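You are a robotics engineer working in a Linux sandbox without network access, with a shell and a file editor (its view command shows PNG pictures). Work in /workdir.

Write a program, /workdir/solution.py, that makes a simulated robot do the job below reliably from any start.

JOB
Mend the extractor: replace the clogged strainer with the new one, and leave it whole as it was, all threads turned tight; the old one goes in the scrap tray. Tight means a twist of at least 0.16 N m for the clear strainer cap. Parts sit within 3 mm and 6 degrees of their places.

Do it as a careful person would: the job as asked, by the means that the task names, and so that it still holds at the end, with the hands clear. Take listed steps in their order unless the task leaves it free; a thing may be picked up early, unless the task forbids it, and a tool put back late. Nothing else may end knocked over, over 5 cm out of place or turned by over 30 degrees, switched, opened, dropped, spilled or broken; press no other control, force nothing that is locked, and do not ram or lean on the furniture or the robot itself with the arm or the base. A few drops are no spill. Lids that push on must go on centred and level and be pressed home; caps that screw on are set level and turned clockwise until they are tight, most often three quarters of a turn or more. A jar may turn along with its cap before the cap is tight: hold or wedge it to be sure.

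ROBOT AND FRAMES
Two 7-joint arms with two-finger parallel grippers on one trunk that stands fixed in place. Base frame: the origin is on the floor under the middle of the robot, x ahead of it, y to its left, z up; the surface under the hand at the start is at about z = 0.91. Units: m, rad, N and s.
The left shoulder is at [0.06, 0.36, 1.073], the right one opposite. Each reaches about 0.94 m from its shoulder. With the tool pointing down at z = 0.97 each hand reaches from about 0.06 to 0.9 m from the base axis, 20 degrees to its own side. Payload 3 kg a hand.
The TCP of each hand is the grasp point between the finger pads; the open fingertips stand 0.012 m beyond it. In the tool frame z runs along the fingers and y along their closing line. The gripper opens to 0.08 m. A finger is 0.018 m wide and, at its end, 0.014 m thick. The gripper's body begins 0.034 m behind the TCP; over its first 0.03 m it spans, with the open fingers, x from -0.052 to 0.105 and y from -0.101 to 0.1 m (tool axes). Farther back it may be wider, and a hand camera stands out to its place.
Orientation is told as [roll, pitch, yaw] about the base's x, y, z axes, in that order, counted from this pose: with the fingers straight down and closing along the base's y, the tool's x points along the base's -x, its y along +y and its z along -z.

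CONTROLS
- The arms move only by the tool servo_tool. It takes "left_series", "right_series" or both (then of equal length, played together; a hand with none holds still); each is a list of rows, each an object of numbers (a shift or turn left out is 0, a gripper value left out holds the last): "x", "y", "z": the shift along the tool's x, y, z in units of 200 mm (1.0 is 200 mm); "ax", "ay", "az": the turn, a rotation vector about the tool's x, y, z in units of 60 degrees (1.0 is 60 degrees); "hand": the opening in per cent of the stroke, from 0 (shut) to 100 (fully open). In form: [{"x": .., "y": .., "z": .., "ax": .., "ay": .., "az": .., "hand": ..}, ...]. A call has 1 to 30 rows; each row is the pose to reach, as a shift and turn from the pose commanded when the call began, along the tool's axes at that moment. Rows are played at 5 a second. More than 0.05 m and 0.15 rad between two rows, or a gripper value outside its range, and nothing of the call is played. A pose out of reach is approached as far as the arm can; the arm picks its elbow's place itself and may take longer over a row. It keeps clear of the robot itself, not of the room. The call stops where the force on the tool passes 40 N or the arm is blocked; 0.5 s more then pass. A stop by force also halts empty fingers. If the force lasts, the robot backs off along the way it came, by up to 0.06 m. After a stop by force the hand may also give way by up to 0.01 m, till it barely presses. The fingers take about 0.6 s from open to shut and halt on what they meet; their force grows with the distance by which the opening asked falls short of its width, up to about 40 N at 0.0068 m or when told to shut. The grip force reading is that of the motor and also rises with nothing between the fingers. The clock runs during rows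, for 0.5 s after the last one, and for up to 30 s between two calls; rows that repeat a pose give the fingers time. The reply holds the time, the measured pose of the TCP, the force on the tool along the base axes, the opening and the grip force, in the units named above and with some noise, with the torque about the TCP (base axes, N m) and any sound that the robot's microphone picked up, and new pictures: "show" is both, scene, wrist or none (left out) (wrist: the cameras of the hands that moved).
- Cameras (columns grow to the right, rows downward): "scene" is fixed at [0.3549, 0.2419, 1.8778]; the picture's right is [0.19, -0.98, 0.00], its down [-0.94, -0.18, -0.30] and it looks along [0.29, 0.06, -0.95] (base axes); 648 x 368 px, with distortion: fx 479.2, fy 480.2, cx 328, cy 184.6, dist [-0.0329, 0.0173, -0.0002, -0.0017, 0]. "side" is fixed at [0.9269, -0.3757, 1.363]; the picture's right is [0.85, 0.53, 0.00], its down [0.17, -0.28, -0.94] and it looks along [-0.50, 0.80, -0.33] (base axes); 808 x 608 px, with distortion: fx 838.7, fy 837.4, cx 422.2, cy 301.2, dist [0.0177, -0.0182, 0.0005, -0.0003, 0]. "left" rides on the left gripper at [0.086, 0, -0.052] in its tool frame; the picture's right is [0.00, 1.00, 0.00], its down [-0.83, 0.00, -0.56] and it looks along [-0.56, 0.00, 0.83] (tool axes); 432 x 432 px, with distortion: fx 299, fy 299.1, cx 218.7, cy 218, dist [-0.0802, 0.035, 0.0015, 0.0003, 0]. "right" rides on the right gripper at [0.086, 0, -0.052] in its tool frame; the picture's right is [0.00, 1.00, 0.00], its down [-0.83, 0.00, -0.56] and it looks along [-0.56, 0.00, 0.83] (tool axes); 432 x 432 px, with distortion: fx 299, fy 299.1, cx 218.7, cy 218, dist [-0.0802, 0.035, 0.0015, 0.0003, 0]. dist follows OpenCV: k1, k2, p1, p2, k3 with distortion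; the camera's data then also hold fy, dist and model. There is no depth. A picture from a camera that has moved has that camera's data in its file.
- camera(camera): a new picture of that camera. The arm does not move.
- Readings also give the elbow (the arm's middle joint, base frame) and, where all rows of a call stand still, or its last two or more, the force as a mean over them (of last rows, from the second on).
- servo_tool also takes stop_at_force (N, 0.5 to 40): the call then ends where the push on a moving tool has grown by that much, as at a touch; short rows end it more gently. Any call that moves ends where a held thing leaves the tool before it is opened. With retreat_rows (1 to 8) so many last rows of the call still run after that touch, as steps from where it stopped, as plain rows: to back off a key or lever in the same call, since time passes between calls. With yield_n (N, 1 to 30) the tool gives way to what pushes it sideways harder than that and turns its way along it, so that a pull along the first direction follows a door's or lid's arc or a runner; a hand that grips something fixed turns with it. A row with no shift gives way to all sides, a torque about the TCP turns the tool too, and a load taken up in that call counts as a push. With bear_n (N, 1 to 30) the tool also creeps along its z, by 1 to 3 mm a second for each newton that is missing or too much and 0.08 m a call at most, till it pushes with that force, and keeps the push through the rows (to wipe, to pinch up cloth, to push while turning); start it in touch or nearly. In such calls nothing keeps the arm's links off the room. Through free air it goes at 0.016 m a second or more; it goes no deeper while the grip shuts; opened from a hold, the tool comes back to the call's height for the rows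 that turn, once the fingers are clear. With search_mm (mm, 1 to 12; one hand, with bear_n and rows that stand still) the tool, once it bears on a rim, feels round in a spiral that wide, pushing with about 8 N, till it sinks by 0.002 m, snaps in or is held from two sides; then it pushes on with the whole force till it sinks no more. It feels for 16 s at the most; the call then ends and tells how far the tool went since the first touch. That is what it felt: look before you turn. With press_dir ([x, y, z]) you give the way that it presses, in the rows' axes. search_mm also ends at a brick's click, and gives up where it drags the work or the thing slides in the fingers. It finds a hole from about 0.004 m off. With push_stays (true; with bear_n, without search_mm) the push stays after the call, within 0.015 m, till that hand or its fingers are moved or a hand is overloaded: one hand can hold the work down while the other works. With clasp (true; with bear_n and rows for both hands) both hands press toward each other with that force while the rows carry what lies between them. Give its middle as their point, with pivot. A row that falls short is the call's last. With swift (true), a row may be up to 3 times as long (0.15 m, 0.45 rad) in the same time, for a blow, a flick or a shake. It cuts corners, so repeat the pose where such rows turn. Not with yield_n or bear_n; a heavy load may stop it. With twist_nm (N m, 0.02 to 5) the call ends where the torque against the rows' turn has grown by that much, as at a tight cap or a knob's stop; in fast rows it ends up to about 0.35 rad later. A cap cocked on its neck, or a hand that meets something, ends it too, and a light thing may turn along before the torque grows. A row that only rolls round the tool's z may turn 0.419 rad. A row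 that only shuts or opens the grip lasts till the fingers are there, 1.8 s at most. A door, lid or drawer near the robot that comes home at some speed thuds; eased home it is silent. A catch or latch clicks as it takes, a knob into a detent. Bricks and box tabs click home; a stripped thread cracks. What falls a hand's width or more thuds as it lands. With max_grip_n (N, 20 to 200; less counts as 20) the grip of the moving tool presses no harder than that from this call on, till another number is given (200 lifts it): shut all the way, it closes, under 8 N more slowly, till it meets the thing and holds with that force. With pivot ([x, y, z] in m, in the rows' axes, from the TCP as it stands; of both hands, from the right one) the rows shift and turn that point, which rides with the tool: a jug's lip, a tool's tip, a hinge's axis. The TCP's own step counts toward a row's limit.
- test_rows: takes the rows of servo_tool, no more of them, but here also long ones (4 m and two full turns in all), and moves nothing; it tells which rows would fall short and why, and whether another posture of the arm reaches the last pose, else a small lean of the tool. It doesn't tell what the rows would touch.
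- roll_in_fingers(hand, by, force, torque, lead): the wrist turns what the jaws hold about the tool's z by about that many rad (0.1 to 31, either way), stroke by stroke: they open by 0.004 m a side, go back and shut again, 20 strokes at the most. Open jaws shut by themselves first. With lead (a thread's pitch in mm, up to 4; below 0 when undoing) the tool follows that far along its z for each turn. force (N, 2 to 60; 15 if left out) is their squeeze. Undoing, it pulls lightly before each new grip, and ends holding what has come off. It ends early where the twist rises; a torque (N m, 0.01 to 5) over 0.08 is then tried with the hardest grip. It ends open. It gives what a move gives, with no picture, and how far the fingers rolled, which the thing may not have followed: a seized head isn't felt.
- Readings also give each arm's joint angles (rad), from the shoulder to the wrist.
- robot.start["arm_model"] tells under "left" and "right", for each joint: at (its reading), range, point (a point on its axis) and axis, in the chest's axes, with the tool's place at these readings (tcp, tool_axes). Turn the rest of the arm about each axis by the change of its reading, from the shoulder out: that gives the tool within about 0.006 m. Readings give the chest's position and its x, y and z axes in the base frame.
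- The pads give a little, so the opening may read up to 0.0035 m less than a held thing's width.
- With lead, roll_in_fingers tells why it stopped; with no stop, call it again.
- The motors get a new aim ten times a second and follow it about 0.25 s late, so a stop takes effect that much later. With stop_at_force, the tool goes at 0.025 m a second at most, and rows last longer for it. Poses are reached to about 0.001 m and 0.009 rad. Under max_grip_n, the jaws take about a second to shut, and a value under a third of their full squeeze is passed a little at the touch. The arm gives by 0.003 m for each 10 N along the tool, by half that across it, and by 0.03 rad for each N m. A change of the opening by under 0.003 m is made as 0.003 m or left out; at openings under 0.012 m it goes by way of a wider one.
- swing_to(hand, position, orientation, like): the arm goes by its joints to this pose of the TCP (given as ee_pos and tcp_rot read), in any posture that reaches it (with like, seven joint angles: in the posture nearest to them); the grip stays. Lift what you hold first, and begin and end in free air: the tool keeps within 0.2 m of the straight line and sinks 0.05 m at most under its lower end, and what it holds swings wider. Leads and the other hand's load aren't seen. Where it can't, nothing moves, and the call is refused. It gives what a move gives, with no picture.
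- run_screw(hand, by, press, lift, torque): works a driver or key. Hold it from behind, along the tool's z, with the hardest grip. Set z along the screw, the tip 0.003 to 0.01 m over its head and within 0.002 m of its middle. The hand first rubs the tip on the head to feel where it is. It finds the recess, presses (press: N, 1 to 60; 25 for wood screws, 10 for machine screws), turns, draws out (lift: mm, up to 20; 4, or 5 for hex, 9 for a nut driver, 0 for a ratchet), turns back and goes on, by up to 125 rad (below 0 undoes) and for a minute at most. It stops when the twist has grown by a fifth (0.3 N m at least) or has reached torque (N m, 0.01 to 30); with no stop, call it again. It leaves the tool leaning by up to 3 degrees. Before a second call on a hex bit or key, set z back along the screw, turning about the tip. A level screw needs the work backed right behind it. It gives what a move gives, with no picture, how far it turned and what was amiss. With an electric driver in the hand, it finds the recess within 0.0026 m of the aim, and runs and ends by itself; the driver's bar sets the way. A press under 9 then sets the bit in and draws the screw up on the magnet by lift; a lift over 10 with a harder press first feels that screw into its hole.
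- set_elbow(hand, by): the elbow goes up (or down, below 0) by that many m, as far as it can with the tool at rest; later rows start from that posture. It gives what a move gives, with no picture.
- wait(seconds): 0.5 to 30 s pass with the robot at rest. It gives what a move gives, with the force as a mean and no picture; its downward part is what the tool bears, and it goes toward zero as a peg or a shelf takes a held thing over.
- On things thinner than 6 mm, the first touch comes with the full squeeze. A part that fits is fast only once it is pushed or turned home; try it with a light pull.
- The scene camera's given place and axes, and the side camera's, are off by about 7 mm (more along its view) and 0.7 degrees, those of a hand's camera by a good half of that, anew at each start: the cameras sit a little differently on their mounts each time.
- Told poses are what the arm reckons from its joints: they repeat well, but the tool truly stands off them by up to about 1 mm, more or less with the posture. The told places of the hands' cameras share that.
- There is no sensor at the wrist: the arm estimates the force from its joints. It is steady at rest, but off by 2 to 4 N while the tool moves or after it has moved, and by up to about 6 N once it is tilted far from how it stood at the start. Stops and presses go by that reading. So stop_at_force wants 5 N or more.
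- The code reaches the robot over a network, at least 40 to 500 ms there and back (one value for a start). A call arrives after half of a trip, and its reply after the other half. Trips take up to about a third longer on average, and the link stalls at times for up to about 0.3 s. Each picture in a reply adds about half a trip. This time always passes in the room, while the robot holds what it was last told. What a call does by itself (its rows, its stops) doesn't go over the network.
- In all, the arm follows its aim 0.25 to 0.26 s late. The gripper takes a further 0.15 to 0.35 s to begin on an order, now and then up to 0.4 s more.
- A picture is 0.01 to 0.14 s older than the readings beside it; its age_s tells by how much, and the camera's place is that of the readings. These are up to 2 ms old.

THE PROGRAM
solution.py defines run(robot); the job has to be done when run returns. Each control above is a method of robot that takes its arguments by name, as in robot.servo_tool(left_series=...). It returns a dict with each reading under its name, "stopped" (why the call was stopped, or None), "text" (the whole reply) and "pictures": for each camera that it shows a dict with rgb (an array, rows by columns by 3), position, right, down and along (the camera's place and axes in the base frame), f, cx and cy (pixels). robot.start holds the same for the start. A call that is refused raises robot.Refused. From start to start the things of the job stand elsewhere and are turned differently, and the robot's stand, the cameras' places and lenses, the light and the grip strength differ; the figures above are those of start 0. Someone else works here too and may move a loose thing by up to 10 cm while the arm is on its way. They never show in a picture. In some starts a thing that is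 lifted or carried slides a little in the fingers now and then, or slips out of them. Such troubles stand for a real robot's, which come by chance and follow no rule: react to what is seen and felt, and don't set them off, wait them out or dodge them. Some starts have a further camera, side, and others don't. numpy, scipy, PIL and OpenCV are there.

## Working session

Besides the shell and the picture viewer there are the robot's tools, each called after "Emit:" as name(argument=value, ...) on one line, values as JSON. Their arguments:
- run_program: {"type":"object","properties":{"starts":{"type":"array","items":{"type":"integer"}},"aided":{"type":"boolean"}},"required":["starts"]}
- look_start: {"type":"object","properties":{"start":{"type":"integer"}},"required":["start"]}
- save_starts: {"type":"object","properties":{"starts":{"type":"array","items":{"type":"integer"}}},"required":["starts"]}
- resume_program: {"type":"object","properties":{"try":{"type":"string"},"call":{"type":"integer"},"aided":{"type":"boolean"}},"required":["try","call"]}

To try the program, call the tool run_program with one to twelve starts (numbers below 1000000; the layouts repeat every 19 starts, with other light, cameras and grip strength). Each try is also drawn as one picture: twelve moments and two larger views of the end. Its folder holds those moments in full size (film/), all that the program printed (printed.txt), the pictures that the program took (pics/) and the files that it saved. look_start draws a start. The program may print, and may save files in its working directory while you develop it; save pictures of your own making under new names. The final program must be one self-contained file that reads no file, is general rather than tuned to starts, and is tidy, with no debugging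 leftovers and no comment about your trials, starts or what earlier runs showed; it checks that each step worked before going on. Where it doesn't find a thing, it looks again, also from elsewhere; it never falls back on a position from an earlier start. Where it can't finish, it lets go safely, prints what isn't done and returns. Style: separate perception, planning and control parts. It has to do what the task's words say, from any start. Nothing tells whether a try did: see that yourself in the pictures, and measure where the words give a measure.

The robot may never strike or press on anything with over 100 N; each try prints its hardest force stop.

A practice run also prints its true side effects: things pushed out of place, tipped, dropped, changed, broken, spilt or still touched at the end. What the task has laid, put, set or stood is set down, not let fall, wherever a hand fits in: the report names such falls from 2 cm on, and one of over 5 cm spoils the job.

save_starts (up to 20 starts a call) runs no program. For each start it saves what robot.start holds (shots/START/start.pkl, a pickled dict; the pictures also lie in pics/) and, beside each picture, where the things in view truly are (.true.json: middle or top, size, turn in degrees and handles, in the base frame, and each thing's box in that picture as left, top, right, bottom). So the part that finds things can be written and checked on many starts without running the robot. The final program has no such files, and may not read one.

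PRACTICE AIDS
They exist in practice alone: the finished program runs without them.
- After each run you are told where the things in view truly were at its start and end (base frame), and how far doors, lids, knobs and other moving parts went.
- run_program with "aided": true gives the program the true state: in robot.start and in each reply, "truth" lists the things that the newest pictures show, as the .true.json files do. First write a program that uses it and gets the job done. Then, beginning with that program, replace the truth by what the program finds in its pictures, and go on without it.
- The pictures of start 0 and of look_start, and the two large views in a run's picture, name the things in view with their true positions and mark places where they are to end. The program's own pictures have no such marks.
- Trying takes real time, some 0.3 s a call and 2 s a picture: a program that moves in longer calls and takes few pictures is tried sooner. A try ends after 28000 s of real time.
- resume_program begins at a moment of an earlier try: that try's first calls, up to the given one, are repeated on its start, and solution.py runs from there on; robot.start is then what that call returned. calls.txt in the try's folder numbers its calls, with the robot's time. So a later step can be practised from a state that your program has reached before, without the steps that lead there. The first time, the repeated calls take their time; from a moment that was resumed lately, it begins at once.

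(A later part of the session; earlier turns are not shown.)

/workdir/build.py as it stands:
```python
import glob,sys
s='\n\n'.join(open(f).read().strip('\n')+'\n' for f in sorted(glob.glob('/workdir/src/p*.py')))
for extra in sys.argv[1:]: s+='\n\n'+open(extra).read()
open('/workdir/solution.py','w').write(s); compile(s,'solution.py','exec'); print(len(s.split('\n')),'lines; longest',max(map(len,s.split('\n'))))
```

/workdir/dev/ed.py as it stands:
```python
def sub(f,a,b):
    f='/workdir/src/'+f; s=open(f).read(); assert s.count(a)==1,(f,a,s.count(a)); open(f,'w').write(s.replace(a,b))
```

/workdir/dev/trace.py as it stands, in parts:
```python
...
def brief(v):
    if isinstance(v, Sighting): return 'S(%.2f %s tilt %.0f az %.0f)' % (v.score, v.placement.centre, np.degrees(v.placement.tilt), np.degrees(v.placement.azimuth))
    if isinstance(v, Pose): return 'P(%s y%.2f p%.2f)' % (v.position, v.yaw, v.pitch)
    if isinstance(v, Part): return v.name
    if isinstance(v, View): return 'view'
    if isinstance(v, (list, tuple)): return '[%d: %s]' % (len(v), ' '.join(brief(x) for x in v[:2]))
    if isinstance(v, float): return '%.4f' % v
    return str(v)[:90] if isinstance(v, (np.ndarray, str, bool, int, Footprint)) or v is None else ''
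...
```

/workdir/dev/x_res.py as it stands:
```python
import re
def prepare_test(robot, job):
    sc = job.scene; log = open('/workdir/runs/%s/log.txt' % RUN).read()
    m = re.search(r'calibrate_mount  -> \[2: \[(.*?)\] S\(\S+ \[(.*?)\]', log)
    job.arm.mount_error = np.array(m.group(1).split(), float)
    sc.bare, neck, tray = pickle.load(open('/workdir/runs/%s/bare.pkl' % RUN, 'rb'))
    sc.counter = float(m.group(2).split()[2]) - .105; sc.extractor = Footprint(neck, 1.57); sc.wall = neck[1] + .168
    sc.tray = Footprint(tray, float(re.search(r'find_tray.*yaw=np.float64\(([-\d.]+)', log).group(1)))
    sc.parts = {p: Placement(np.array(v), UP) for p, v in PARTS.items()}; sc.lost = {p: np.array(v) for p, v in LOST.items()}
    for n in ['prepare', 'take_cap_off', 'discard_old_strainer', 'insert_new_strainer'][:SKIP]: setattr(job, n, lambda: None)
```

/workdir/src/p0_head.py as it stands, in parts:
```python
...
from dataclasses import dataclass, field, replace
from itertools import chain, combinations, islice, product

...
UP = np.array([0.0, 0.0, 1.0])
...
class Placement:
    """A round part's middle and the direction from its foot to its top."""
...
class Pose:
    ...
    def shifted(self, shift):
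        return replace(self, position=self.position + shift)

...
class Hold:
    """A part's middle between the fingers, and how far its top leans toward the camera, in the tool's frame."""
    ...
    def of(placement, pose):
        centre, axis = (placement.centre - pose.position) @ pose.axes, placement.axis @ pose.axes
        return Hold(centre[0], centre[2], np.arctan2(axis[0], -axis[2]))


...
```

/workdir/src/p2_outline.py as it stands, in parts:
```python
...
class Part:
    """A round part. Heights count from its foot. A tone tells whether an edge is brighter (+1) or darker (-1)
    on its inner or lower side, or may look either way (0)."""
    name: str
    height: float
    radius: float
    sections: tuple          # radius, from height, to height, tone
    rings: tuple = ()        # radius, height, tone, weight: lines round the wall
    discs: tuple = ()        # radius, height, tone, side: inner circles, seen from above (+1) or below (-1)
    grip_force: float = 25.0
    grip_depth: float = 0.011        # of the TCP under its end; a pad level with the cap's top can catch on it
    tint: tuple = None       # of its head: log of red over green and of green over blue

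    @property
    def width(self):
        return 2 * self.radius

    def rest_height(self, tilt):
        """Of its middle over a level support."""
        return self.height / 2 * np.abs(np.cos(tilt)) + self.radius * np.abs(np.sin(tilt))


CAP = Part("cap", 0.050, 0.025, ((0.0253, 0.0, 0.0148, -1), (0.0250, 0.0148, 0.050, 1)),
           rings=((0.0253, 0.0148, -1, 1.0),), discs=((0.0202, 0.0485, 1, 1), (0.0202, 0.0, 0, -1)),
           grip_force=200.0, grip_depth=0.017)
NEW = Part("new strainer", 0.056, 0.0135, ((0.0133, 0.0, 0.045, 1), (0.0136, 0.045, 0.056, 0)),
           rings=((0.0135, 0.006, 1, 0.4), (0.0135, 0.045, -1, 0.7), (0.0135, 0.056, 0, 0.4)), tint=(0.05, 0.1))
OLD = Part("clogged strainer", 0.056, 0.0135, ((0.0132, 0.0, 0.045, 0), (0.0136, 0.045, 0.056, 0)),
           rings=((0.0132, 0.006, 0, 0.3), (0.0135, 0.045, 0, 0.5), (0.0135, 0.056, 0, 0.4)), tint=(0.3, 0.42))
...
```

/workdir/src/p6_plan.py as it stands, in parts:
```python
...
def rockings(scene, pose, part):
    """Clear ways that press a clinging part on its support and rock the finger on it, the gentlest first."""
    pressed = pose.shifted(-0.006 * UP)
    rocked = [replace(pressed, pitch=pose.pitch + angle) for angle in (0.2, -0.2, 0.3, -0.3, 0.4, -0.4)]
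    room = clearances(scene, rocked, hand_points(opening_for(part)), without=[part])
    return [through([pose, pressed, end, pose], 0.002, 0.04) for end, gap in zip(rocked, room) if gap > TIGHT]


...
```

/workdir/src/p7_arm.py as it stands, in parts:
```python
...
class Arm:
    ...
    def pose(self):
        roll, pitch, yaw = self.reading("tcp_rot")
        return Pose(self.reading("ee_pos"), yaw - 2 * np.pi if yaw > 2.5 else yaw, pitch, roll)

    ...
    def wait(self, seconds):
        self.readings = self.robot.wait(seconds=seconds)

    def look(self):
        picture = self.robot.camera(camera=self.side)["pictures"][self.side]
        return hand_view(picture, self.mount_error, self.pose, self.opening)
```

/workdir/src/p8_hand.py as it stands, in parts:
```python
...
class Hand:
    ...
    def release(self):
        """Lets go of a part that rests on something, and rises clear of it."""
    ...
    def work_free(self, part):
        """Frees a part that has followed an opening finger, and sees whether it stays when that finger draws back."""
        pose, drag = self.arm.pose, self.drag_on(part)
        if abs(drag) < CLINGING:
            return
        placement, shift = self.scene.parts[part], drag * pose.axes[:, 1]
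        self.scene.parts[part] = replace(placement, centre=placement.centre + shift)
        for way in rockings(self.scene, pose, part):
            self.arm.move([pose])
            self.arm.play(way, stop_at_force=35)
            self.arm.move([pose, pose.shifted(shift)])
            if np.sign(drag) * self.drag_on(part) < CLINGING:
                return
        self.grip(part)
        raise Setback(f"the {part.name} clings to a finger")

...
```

```bash
cd /workdir; grep -c stop runs/060_start538/log.txt; grep stop runs/060_start5*/log.txt | cut -c1-250 | head; tail -8 runs/060_start531/calls.txt;  tail -22 runs/060_start531/calls.txt | head -14
```

```text
1
runs/060_start531/log.txt: 186.1   stop stopped in row 20 (left hand): the force on the tool changed by as much as was asked; the commanded pose now lies on the row's line, as far along as the tool got [] P([0.5974 0.3748 0.9448] y0.00 p-0.00) [ 2.2 
runs/060_start538/log.txt: 200.4   stop stopped in row 19 (left hand): the force on the tool changed by as much as was asked; the commanded pose now lies on the row's line, as far along as the tool got [] P([0.5608 0.3703 0.9432] y0.30 p-0.01) [ 0.9 
214 386.6 s servo_tool
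215 386.6 s camera
216 387.8 s servo_tool
217 392.4 s servo_tool
218 393.6 s servo_tool
219 393.7 s camera
220 395.6 s servo_tool
221 396.9 s servo_tool
200 363.8 s servo_tool
201 365.4 s servo_tool
202 367.6 s servo_tool
203 369.0 s servo_tool
204 370.5 s servo_tool
205 371.9 s servo_tool
206 374.1 s servo_tool
207 375.5 s servo_tool
208 377.1 s servo_tool
209 379.3 s servo_tool
210 380.7 s servo_tool
211 380.8 s camera
212 382.0 s servo_tool
213 385.4 s servo_tool
```

```bash
cd /workdir; python3 - <<'E'
import sys; sys.path.insert(0,'dev')
from ed import sub
sub('p6_plan.py',"pressed = pose.shifted(-0.006 * UP)","pressed = pose.shifted(-0.008 * UP)")
sub('p8_hand.py',"for way in rockings(self.scene, pose, part):","for way in islice(cycle(rockings(self.scene, pose, part)), 6):")
sub('p0_head.py',"combinations, islice","combinations, cycle, islice")
E
cat > dev/x_par.py <<'E'
RUN='060_start531'; SKIP=4; PARTS={NEW:[.693,.141,.938],OLD:[.73,.392,1.013]}; LOST={}
E
cat > dev/x_e.py <<'E'
_prep = prepare_test
def prepare_test(robot, job):
    _prep(robot, job); hand, arm = job.hand, job.arm
    def go():
        arm.wait(.5); arm.look(); arm.wait(.5)
        c = np.array([x for x in arm.readings['truth'] if 'cap' in x['name']][0]['centre'])
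        hand.part, hand.hold = CAP, Hold.of(Placement(c, UP), arm.pose)
        d = hand.drag_on; hand.drag_on = lambda p: (x := d(p), print('drag %.4f' % x, brief(arm.pose)))[0]
        hand.release(); raise SystemExit
    job.screw_cap_on = go
E
python3 build.py dev/trace.py dev/x_par.py dev/x_res.py dev/x_e.py
```

```text
1922 lines; longest 235
```

Emit:
resume_program(try="060_start531", call=209, aided=true)

```text
start 531: the program ran to its end; ended at 461 s after 54 calls; force stops 0; side effects: none; picture: runs/061_start531/film.png
truly, at the start (base frame, m): strainer middle [0.693, 0.141, 0.938], turned 97.0 degrees; clear strainer cap middle [0.73, 0.392, 1.02], turned -90.0 degrees; clogged strainer middle [0.73, 0.392, 1.013], turned -90.0 degrees; scrap top [0.699, 0.247, 0.914], turned -155.0 degrees; scrap tray middle [0.699, 0.247, 0.922], turned -155.0 degrees; dirty beaker middle [0.88, -0.09, 0.946], turned -30.0 degrees
truly, at the end (base frame, m): strainer middle [0.693, 0.141, 0.938], turned 97.0 degrees; clear strainer cap middle [0.593, 0.352, 0.935], turned -123.0 degrees; clogged strainer middle [0.73, 0.392, 1.013], turned -90.0 degrees; scrap top [0.699, 0.247, 0.914], turned -155.0 degrees; extractor middle [0.73, 0.435, 0.964], turned -90.0 degrees; scrap tray middle [0.699, 0.247, 0.922], turned -155.0 degrees; top wide drawer middle [0.772, 0.225, 0.752], slid to 0.0 (shut 0.0, open 0.42); kitchen scale tare button middle [1.014, 0.365, 0.929], slid to -0.0 (shut 0.0, open 0.002)
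truly, parts that move: kitchen scale tare button slides from 0 (shut) to 2 (open) mm: -0 at the start, -0 to -0 on the way, -0 at the end; top wide drawer slides from 0 (shut) to 420 (open) mm: 0 at the start, 0 to 0 on the way, 0 at the end
drag -0.0114 P([0.5993 0.3739 0.9511] y-0.37 p0.00)
drag -0.0113 P([0.5959 0.3622 0.9509] y-0.37 p0.00)
drag -0.0115 P([0.596  0.363  0.9508] y-0.37 p0.00)
drag -0.0114 P([0.5949 0.3628 0.951 ] y-0.37 p0.00)
drag -0.0114 P([0.5954 0.3633 0.9511] y-0.37 p0.00)
drag -0.0112 P([0.5948 0.3628 0.9512] y-0.37 p0.00)
drag -0.0116 P([0.5951 0.3639 0.951 ] y-0.37 p0.00)
Setback: the cap clings to a finger.
drag -0.0113 P([0.5952 0.3639 0.951 ] y-0.37 p0.00)
drag -0.0113 P([0.5952 0.3639 0.951 ] y-0.37 p0.00)
drag -0.0113 P([0.5914 0.3524 0.9509] y-0.37 p0.00)
drag -0.0113 P([0.5914 0.3524 0.9509] y-0.37 p0.00)
drag -0.0115 P([0.5915 0.3529 0.951 ] y-0.37 p0.00)
drag -0.0115 P([0.5915 0.3529 0.951 ] y-0.37 p0.00)
drag -0.0117 P([0.5917 0.3532 0.9509] y-0.38 p0.00)
drag -0.0117 P([0.5917 0.3532 0.9509] y-0.38 p0.00)
drag 0.0009 P([0.5912 0.3533 0.951 ] y-0.37 p0.00)
drag 0.0009 P([0.5912 0.3533 0.951 ] y-0.37 p0.00)
```

```bash
cd /workdir
cat > dev/x_par.py <<'E'
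RUN='060_start538'; SKIP=1; PARTS={NEW:[.568,.268,.938],OLD:[.68,.441,1.013]}; LOST={CAP:[.582,.47,.935]}
E
python3 build.py dev/trace.py dev/x_par.py dev/x_res.py
```

```text
1910 lines; longest 235
```

Emit:
resume_program(try="052_start538", call=146)

```text
start 538: the program ran to its end; ended at 839 s after 210 calls; force stops 0; side effects: none; picture: runs/062_start538/film.png
truly, at the start (base frame, m): strainer middle [0.568, 0.268, 0.938], turned 11.0 degrees; clear strainer cap middle [0.68, 0.442, 1.02], turned -90.0 degrees; clogged strainer middle [0.68, 0.442, 1.013], turned -90.0 degrees; scrap top [0.67, 0.286, 0.914], turned -141.0 degrees; scrap tray middle [0.67, 0.286, 0.922], turned -141.0 degrees; dirty beaker middle [0.83, -0.04, 0.946], turned -30.0 degrees
truly, at the end (base frame, m): strainer middle [0.68, 0.441, 1.013], turned 11.0 degrees; clear strainer cap middle [0.68, 0.441, 1.02], turned -80.0 degrees; clogged strainer middle [0.667, 0.283, 0.942], turned -138.0 degrees; extractor middle [0.68, 0.484, 0.964], turned -90.0 degrees; scrap tray middle [0.67, 0.286, 0.922], turned -141.0 degrees; kitchen scale tare button middle [0.964, 0.415, 0.929], slid to -0.0 (shut 0.0, open 0.002); top wide drawer middle [0.722, 0.275, 0.752], slid to 0.0 (shut 0.0, open 0.42); kitchen scale middle [1.05, 0.47, 0.919], turned -90.0 degrees
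truly, parts that move: top wide drawer slides from 0 (shut) to 420 (open) mm: 0 at the start, 0 to 0 on the way, 0 at the end; kitchen scale tare button slides from 0 (shut) to 2 (open) mm: -0 at the start, -0 to -0 on the way, -0 at the end; middle wide drawer slides from 0 (shut) to 420 (open) mm: 0 at the start, 0 to 0 on the way, 0 at the end
Setback: the cap is not where it was.
The extractor is mended.
```

```bash
cd /workdir; cut -c1-200 runs/062_start538/log.txt | grep -v -E "find_tray|free_spots" | head -90
```

```text
 354.8 find_extractor  -> Footprint(xy=array([0.6786, 0.4409]), yaw=np.float64(1.609))  (0s)
 368.1 search_part cap -> [1: S(0.72 [0.5818 0.4697 0.9349] tilt 180 az -158)]  (12s)
 368.1 first_reached  -> P([0.5818 0.4697 0.9429] y0.10 p-0.30) | P([0.5756 0.3713 1.0784] y1.50 p-0.26) w 0.0798 F [ 0.2  0.8 -0.8] Tz 0.01  (7s)
 385.5 fit_near cap -> S(0.83 [0.582  0.4693 0.9349] tilt 180 az -154)  (0s)
 387.7 fit_near cap -> S(0.86 [0.5819 0.4693 0.9352] tilt 180 az -151)  (0s)
 395.8 fit_near cap -> S(0.87 [0.5814 0.4692 0.9353] tilt 180 az -23)  (0s)
 400.1 grip cap -> None | P([0.5818 0.4684 0.9437] y0.09 p-0.30) w 0.0500 F [-0.7  0.7 -0.1] Tz -0.02 hold 0.0024 0.0082 2.842 foot 0.0001 (3s)
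 404.0 lift  -> None | P([0.582  0.4686 0.9782] y0.09 p-0.30) w 0.0500 F [ 0.4  0.5 -0.8] Tz 0.01 hold 0.0024 0.0082 2.842 foot 0.0346 (4s)
 404.0 set_down_poses cap -> [23: P([0.7113 0.1555 0.9487] y1.00 p0.74) P([0.6871 0.0915 0.9487] y-2.20 p0.74)]  (5s)
 404.0 first_reached  -> P([0.7113 0.1555 0.9487] y1.00 p0.74) | P([0.582  0.4686 0.9782] y0.09 p-0.30) w 0.0500 F [ 0.4  0.5 -0.8] Tz 0.01 hold 0.0024 0.0082 2.842 foot 0.0346 (5s)
 428.9 fit_held cap -> S(0.66 [0.7083 0.1502 0.9773] tilt 121 az -122)  (1s)
 428.9 check_hold  -> view | P([0.7115 0.1564 0.9834] y1.00 p0.74) w 0.0500 F [-0.1  1.5  0.2] Tz -0.07 hold 0.0010 0.0093 2.854 foot 0.0421 (2s)
 437.1   stop stopped in row 21 (left hand): the force on the tool changed by as much as was asked; the commanded pose now lies on the row's line, as far along as the tool got [] P([0.7114 0.1558 0.94
 437.1 lower  -> -0.0011 | P([0.7114 0.1558 0.9493] y1.00 p0.75) w 0.0500 F [-1.1  0.9  1. ] Tz 0.05 hold 0.0010 0.0093 2.854 foot 0.0081 (30s)
 439.9 release  -> None | P([0.7111 0.1556 1.0041] y1.00 p0.75) w 0.0739 F [-0.1  0.8 -0.6] Tz -0.08  (2s)
 439.9 fit_near cap -> S(0.25 [0.716  0.1632 0.9351] tilt 90 az -123)  (0s)
 442.6 recover  -> None | P([0.7112 0.1557 1.004 ] y1.00 p0.75) w 0.0739 F [ 0.1  0.6 -0.6] Tz -0.09  (1s)
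 447.0 find_extractor  -> Footprint(xy=array([0.6784, 0.4415]), yaw=np.float64(1.528))  (0s)
 460.2 search_part cap -> [1: S(0.86 [0.7187 0.1665 0.9348] tilt 90 az -122)]  (10s)
 460.2 first_reached  -> P([0.7145 0.1598 0.9387] y1.00 p-0.10) | P([0.6822 0.1422 1.0489] y0.30 p-0.00) w 0.0800 F [ 0.   1.  -0.4] Tz 0.02  (5s)
 473.4 fit_near cap -> S(0.85 [0.719  0.1664 0.9347] tilt 90 az -123)  (0s)
 475.8 fit_near cap -> S(0.83 [0.7187 0.1666 0.9349] tilt 90 az -123)  (0s)
 485.0 fit_near cap -> S(0.82 [0.7184 0.1667 0.9351] tilt 90 az -122)  (0s)
 488.5 grip cap -> None | P([0.7148 0.1591 0.939 ] y1.00 p-0.10) w 0.0487 F [ 0.  -0.3  1.4] Tz -0.02 hold -0.0079 0.0050 1.468 foot -0.0002 (3s)
 492.5 lift  -> None | P([0.7154 0.1589 0.9721] y1.00 p-0.10) w 0.0487 F [-0.2  1.5 -1. ] Tz 0.10 hold -0.0079 0.0050 1.468 foot 0.0329 (4s)
 492.5 set_down_poses cap -> [18: P([0.5506 0.4643 0.9509] y-2.20 p1.15) P([0.5352 0.4161 0.9509] y-1.70 p1.15)]  (11s)
 492.5 first_reached  -> P([0.5506 0.4643 0.9509] y-2.20 p1.15) | P([0.7154 0.1589 0.9721] y1.00 p-0.10) w 0.0487 F [-0.2  1.5 -1. ] Tz 0.10 hold -0.0079 0.0050 1.468 foot 0.0329 (9s)
 521.9 fit_held cap -> S(0.54 [0.5511 0.4646 0.9732] tilt 19 az 54)  (1s)
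 521.9 check_hold  -> view | P([0.551  0.4647 0.9839] y-2.20 p1.15) w 0.0487 F [ 2.6 -0.9 -4.4] Tz 0.38 hold -0.0098 0.0043 1.488 foot 0.0381 (1s)
 530.0   stop stopped in row 20 (left hand): the force on the tool changed by as much as was asked; the commanded pose now lies on the row's line, as far along as the tool got [] P([0.5515 0.4653 0.95
 530.0 lower  -> -0.0012 | P([0.5515 0.4653 0.9511] y-2.19 p1.18) w 0.0487 F [ 2.2  0.4 -3.6] Tz 0.39 hold -0.0098 0.0043 1.488 foot 0.0053 (28s)
 531.8 fit_near cap -> S(0.07 [0.544  0.4555 0.9404] tilt 18 az 39)  (0s)
 533.6 release  -> None | P([0.5515 0.4651 1.0062] y-2.19 p1.18) w 0.0727 F [ 1.2 -0.1 -6. ] Tz 0.28  (3s)
 533.6 fit_near cap -> S(0.93 [0.547  0.4581 0.9347] tilt 0 az 174)  (0s)
 533.6 first_reached  -> P([0.68  0.441 1.03 ] y0.90 p0.00) | P([0.5515 0.4651 1.0062] y-2.19 p1.18) w 0.0727 F [ 1.2 -0.1 -6. ] Tz 0.28  (1s)
 543.9 fit_near clogged strainer -> S(0.72 [0.6787 0.4405 1.013 ] tilt 0 az 54)  (0s)
 546.2 fit_near clogged strainer -> S(0.61 [0.6781 0.4403 1.0129] tilt 0 az 18)  (0s)
 555.6 fit_near clogged strainer -> S(0.49 [0.6787 0.441  1.0128] tilt 0 az -21)  (0s)
 559.8 grip clogged strainer -> None | P([0.6783 0.4408 1.0297] y0.90 p0.00) w 0.0267 F [-0.6  0.1 -0.4] Tz 0.03 hold 0.0005 0.0168 -0.000 foot 0.0748 (5s)
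 563.8 lift  -> None | P([0.6782 0.4406 1.0637] y0.90 p0.00) w 0.0267 F [-1.3  2.2 -2.3] Tz -0.08 hold 0.0005 0.0168 -0.000 foot 0.1088 (4s)
 563.8 set_down_poses clogged strainer -> [21: P([0.669  0.2877 0.9589] y0.80 p-0.00) P([0.6689 0.2878 0.9589] y1.10 p-0.00)]  (0s)
 563.8 first_reached  -> P([0.669  0.2877 0.9589] y0.80 p-0.00) | P([0.6782 0.4406 1.0637] y0.90 p0.00) w 0.0267 F [-1.3  2.2 -2.3] Tz -0.08 hold 0.0005 0.0168 -0.000 foot 0.1088 (0s)
 574.6 fit_held clogged strainer -> S(0.61 [0.6706 0.2894 0.9846] tilt 1 az 36)  (1s)
 574.6 check_hold  -> view | P([0.6691 0.2876 1.0024] y0.80 p0.00) w 0.0267 F [0.5 1.  1.4] Tz -0.07 hold -0.0024 0.0178 -0.015 foot 0.0465 (1s)
 574.6 set_down_poses clogged strainer -> [21: P([0.6651 0.2836 0.9599] y0.10 p-0.02) P([0.6654 0.2827 0.9599] y0.50 p-0.02)]  (0s)
 574.6 first_reached  -> P([0.6651 0.2836 0.9599] y0.10 p-0.02) | P([0.6691 0.2876 1.0024] y0.80 p0.00) w 0.0267 F [0.5 1.  1.4] Tz -0.07 hold -0.0024 0.0178 -0.015 foot 0.0465 (1s)
 578.8 fit_held clogged strainer -> S(0.62 [0.6679 0.2835 0.976 ] tilt 1 az 96)  (1s)
 578.8 check_hold  -> view | P([0.6649 0.2839 0.9936] y0.10 p-0.02) w 0.0267 F [0.8 0.6 1.2] Tz -0.03 hold -0.0024 0.0178 -0.015 foot 0.0377 (1s)
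 587.0   stop stopped in row 20 (left hand): the force on the tool changed by as much as was asked; the commanded pose now lies on the row's line, as far along as the tool got [] P([0.6648 0.2834 0.95
 587.0 lower  -> -0.0009 | P([0.6648 0.2834 0.959 ] y0.10 p-0.02) w 0.0267 F [ 0.7 -0.7  0.4] Tz 0.05 hold -0.0024 0.0178 -0.015 foot 0.0031 (12s)
 588.7 fit_near clogged strainer -> S(0.68 [0.6678 0.2831 0.9411] tilt 0 az 110)  (0s)
 590.5 release  -> None | P([0.6645 0.2836 1.0137] y0.10 p-0.02) w 0.0506 F [ 0.7  0.5 -1. ] Tz 0.11  (3s)
 590.5 fit_near clogged strainer -> S(0.77 [0.6666 0.2831 0.9418] tilt 1 az -180)  (0s)
 590.5 first_reached  -> P([0.568 0.268 0.955] y0.20 p0.00) | P([0.6645 0.2836 1.0137] y0.10 p-0.02) w 0.0506 F [ 0.7  0.5 -1. ] Tz 0.11  (1s)
 594.1 fit_near new strainer -> S(0.87 [0.5678 0.2674 0.9375] tilt 0 az 179)  (0s)
 596.5 fit_near new strainer -> S(0.86 [0.568  0.2677 0.9375] tilt 0 az -175)  (0s)
 605.8 fit_near new strainer -> S(0.88 [0.5683 0.2678 0.9376] tilt 1 az 0)  (0s)
 609.9 grip new strainer -> None | P([0.5682 0.2679 0.9548] y0.20 p0.00) w 0.0271 F [ 0.  -0.2  0.6] Tz 0.01 hold 0.0002 0.0173 0.001 foot -0.0006 (3s)
 613.8 lift  -> None | P([0.5678 0.268  0.9886] y0.20 p0.00) w 0.0271 F [-0.4  0.6 -1.4] Tz -0.04 hold 0.0002 0.0173 0.001 foot 0.0332 (3s)
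 625.9 fit_held new strainer -> S(0.72 [0.6808 0.4416 1.0717] tilt 1 az 27)  (1s)
 625.9 check_hold  -> view | P([0.6803 0.4423 1.089 ] y0.20 p0.00) w 0.0271 F [ 0.1  1.4 -0.5] Tz -0.05 hold 0.0002 0.0173 0.001 foot 0.1336 (1s)
 625.9 fit_near flange -> S(0.87 [0.6798 0.4409 0.9893] tilt 0 az 18)  (0s)
 629.2 fit_held new strainer -> S(0.74 [0.6798 0.4405 1.0472] tilt 1 az 5)  (1s)
 629.2 check_hold  -> view | P([0.6798 0.4409 1.0648] y0.20 p0.00) w 0.0271 F [-0.3 -0.2  0.1] Tz -0.09 hold 0.0002 0.0173 0.001 foot 0.1094 (1s)
 637.2   stop stopped in row 21 (left hand): the force on the tool changed by as much as was asked; the commanded pose now lies on the row's line, as far along as the tool got [] P([0.6799 0.441  1.02
 637.2 lower  -> -0.0007 | P([0.6799 0.441  1.0297] y0.20 p0.00) w 0.0271 F [-1.7  0.8  0.5] Tz 0.05 hold 0.0002 0.0173 0.001 foot 0.0743 (11s)
 640.2 release  -> None | P([0.68   0.4405 1.0845] y0.20 p0.00) w 0.0510 F [-1.1  0.7  0.8] Tz -0.01  (2s)
 640.2 fit_near new strainer -> S(0.70 [0.679  0.4402 1.0127] tilt 0 az 144)  (0s)
 640.2 first_reached  -> P([0.547  0.4581 0.9427] y0.00 p0.00) | P([0.68   0.4405 1.0845] y0.20 p0.00) w 0.0510 F [-1.1  0.7  0.8] Tz -0.01  (1s)
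 644.3 fit_near cap -> S(0.86 [0.5466 0.459  0.9347] tilt 0 az 118)  (0s)
 646.5 fit_near cap -> S(0.86 [0.5466 0.4589 0.9348] tilt 0 az 112)  (0s)
 654.5 fit_near cap -> S(0.83 [0.5465 0.4589 0.9348] tilt 1 az 91)  (0s)
 658.2 grip cap -> None | P([0.5467 0.4589 0.9428] y-0.00 p0.00) w 0.0500 F [-0.8 -0.3  0.2] Tz -0.02 hold 0.0001 0.0080 0.000 foot -0.0003 (3s)
 662.1 lift  -> None | P([0.5473 0.4585 0.9768] y-0.00 p0.00) w 0.0500 F [-0.9  1.8 -0.7] Tz -0.14 hold 0.0001 0.0080 0.000 foot 0.0337 (4s)
 672.5 fit_held cap -> S(0.53 [0.6787 0.4418 1.0884] tilt 1 az 163)  (1s)
 672.5 check_hold  -> view | P([0.6791 0.4419 1.0964] y1.50 p-0.00) w 0.0500 F [ 0.   1.5 -0.7] Tz 0.04 hold 0.0001 0.0080 0.000 foot 0.1533 (1s)
 672.5 fit_near flange -> S(0.73 [0.6793 0.4414 0.9884] tilt 0 az 60)  (0s)
 676.6 fit_held cap -> S(0.50 [0.6796 0.4404 1.0625] tilt 1 az 149)  (1s)
 676.6 check_hold  -> view | P([0.6802 0.4405 1.0702] y1.50 p0.00) w 0.0500 F [-0.3  0.8  0.7] Tz -0.07 hold 0.0001 0.0080 0.000 foot 0.1271 (1s)
 684.6   stop stopped in row 19 (left hand): the force on the tool changed by as much as was asked; the commanded pose now lies on the row's line, as far along as the tool got [] P([0.6797 0.4409 1.03
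 684.6 lower  -> 0.0007 | P([0.6797 0.4409 1.0368] y1.50 p0.00) w 0.0500 F [0.2 1.1 0.1] Tz 0.00 hold 0.0001 0.0080 0.000 foot 0.0937 (13s)
 690.4 start_thread  -> None | P([0.6797 0.4419 1.035 ] y-1.20 p0.00) w 0.0500 F [-2.5  3.2  3.6] Tz -0.01 hold 0.0001 0.0080 0.000 foot 0.0919 (8s)
 705.6 regrip_cap  -> None | P([0.6797 0.4413 1.0345] y1.51 p-0.00) w 0.0500 F [0.7 1.2 0.5] Tz -0.08 hold 0.0000 0.0080 0.000 foot 0.0914 (12s)
 737.3 regrip_cap  -> None | P([0.6796 0.4414 1.0334] y1.50 p-0.00) w 0.0500 F [ 0.9  1.1 -0.4] Tz -0.02 hold 0.0000 0.0093 0.000 foot 0.0890 (11s)
 767.6 regrip_cap  -> None | P([0.68   0.4413 1.0345] y1.50 p0.00) w 0.0500 F [ 1.7  0.5 -0.6] Tz -0.10 hold 0.0000 0.0115 0.000 foot 0.0879 (9s)
 800.0 regrip_cap  -> None | P([0.6797 0.4413 1.0336] y1.50 p-0.01) w 0.0500 F [-0.1  1.4 -1.2] Tz -0.03 hold 0.0000 0.0128 0.000 foot 0.0857 (9s)
 813.0   stop stopped in row 2 (left hand): the torque grew by the amount asked; the commanded pose is now the measured one [] P([0.6803 0.4413 1.0324] y-0.30 p-0.00) [ 2.3 -1.1 -0.8]
0.22 0.31 0.27 0.28 0.50 0.77  820.2 nip_up  -> 0.7700 | P([0.6801 0.4413 1.0324] y-0.36 p-0.00) w 0.0659 F [ 0.2  0.2 -0.9] Tz 0.00 hold 0.0000 0.0128 0.000 foot 0.0845 (9s)
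 823.0 release  -> None | P([0.6796 0.4412 1.0874] y-0.36 p-0.00) w 0.0798 F [-0.2  1.3 -0.2] Tz 0.00  (2s)
 837.1 fit_freely cap -> S(0.71 [0.6789 0.4408 1.0203] tilt 2 az 41)  (0s)
```

View /workdir/runs/062_start538/film.png

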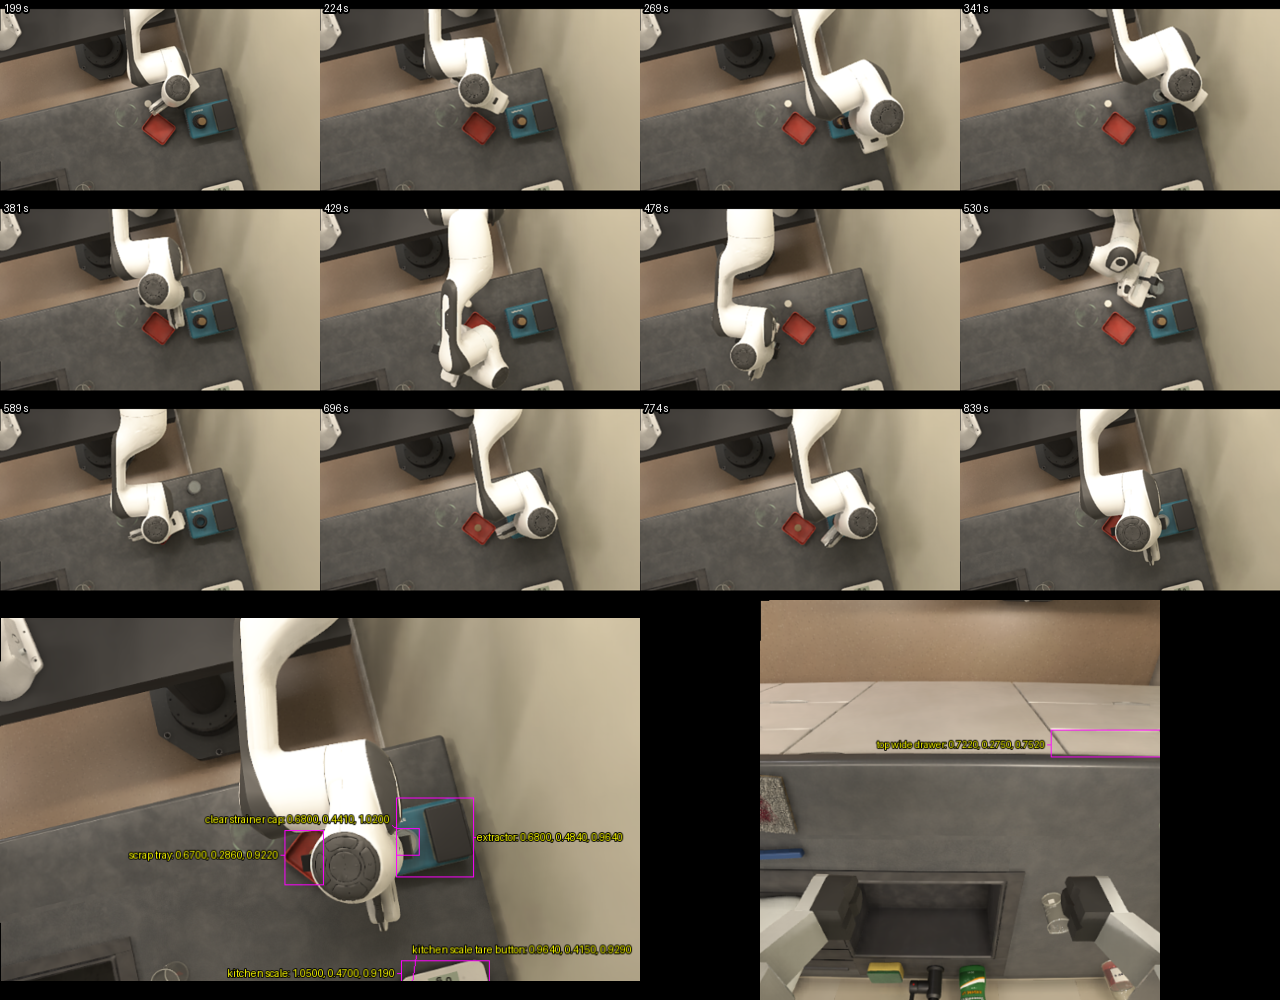

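```bash
cd /workdir; python3 - <<'E'
import sys; sys.path.insert(0,'dev')
from ed import sub
sub('p2_outline.py',"    grip_depth: float = 0.011        # of the TCP under its end; a pad level with the cap's top can catch on it\n","    grip_depth: float = 0.011        # of the TCP under its end\n")
E
python3 build.py dev/trace.py
```

```text
1895 lines; longest 235
```

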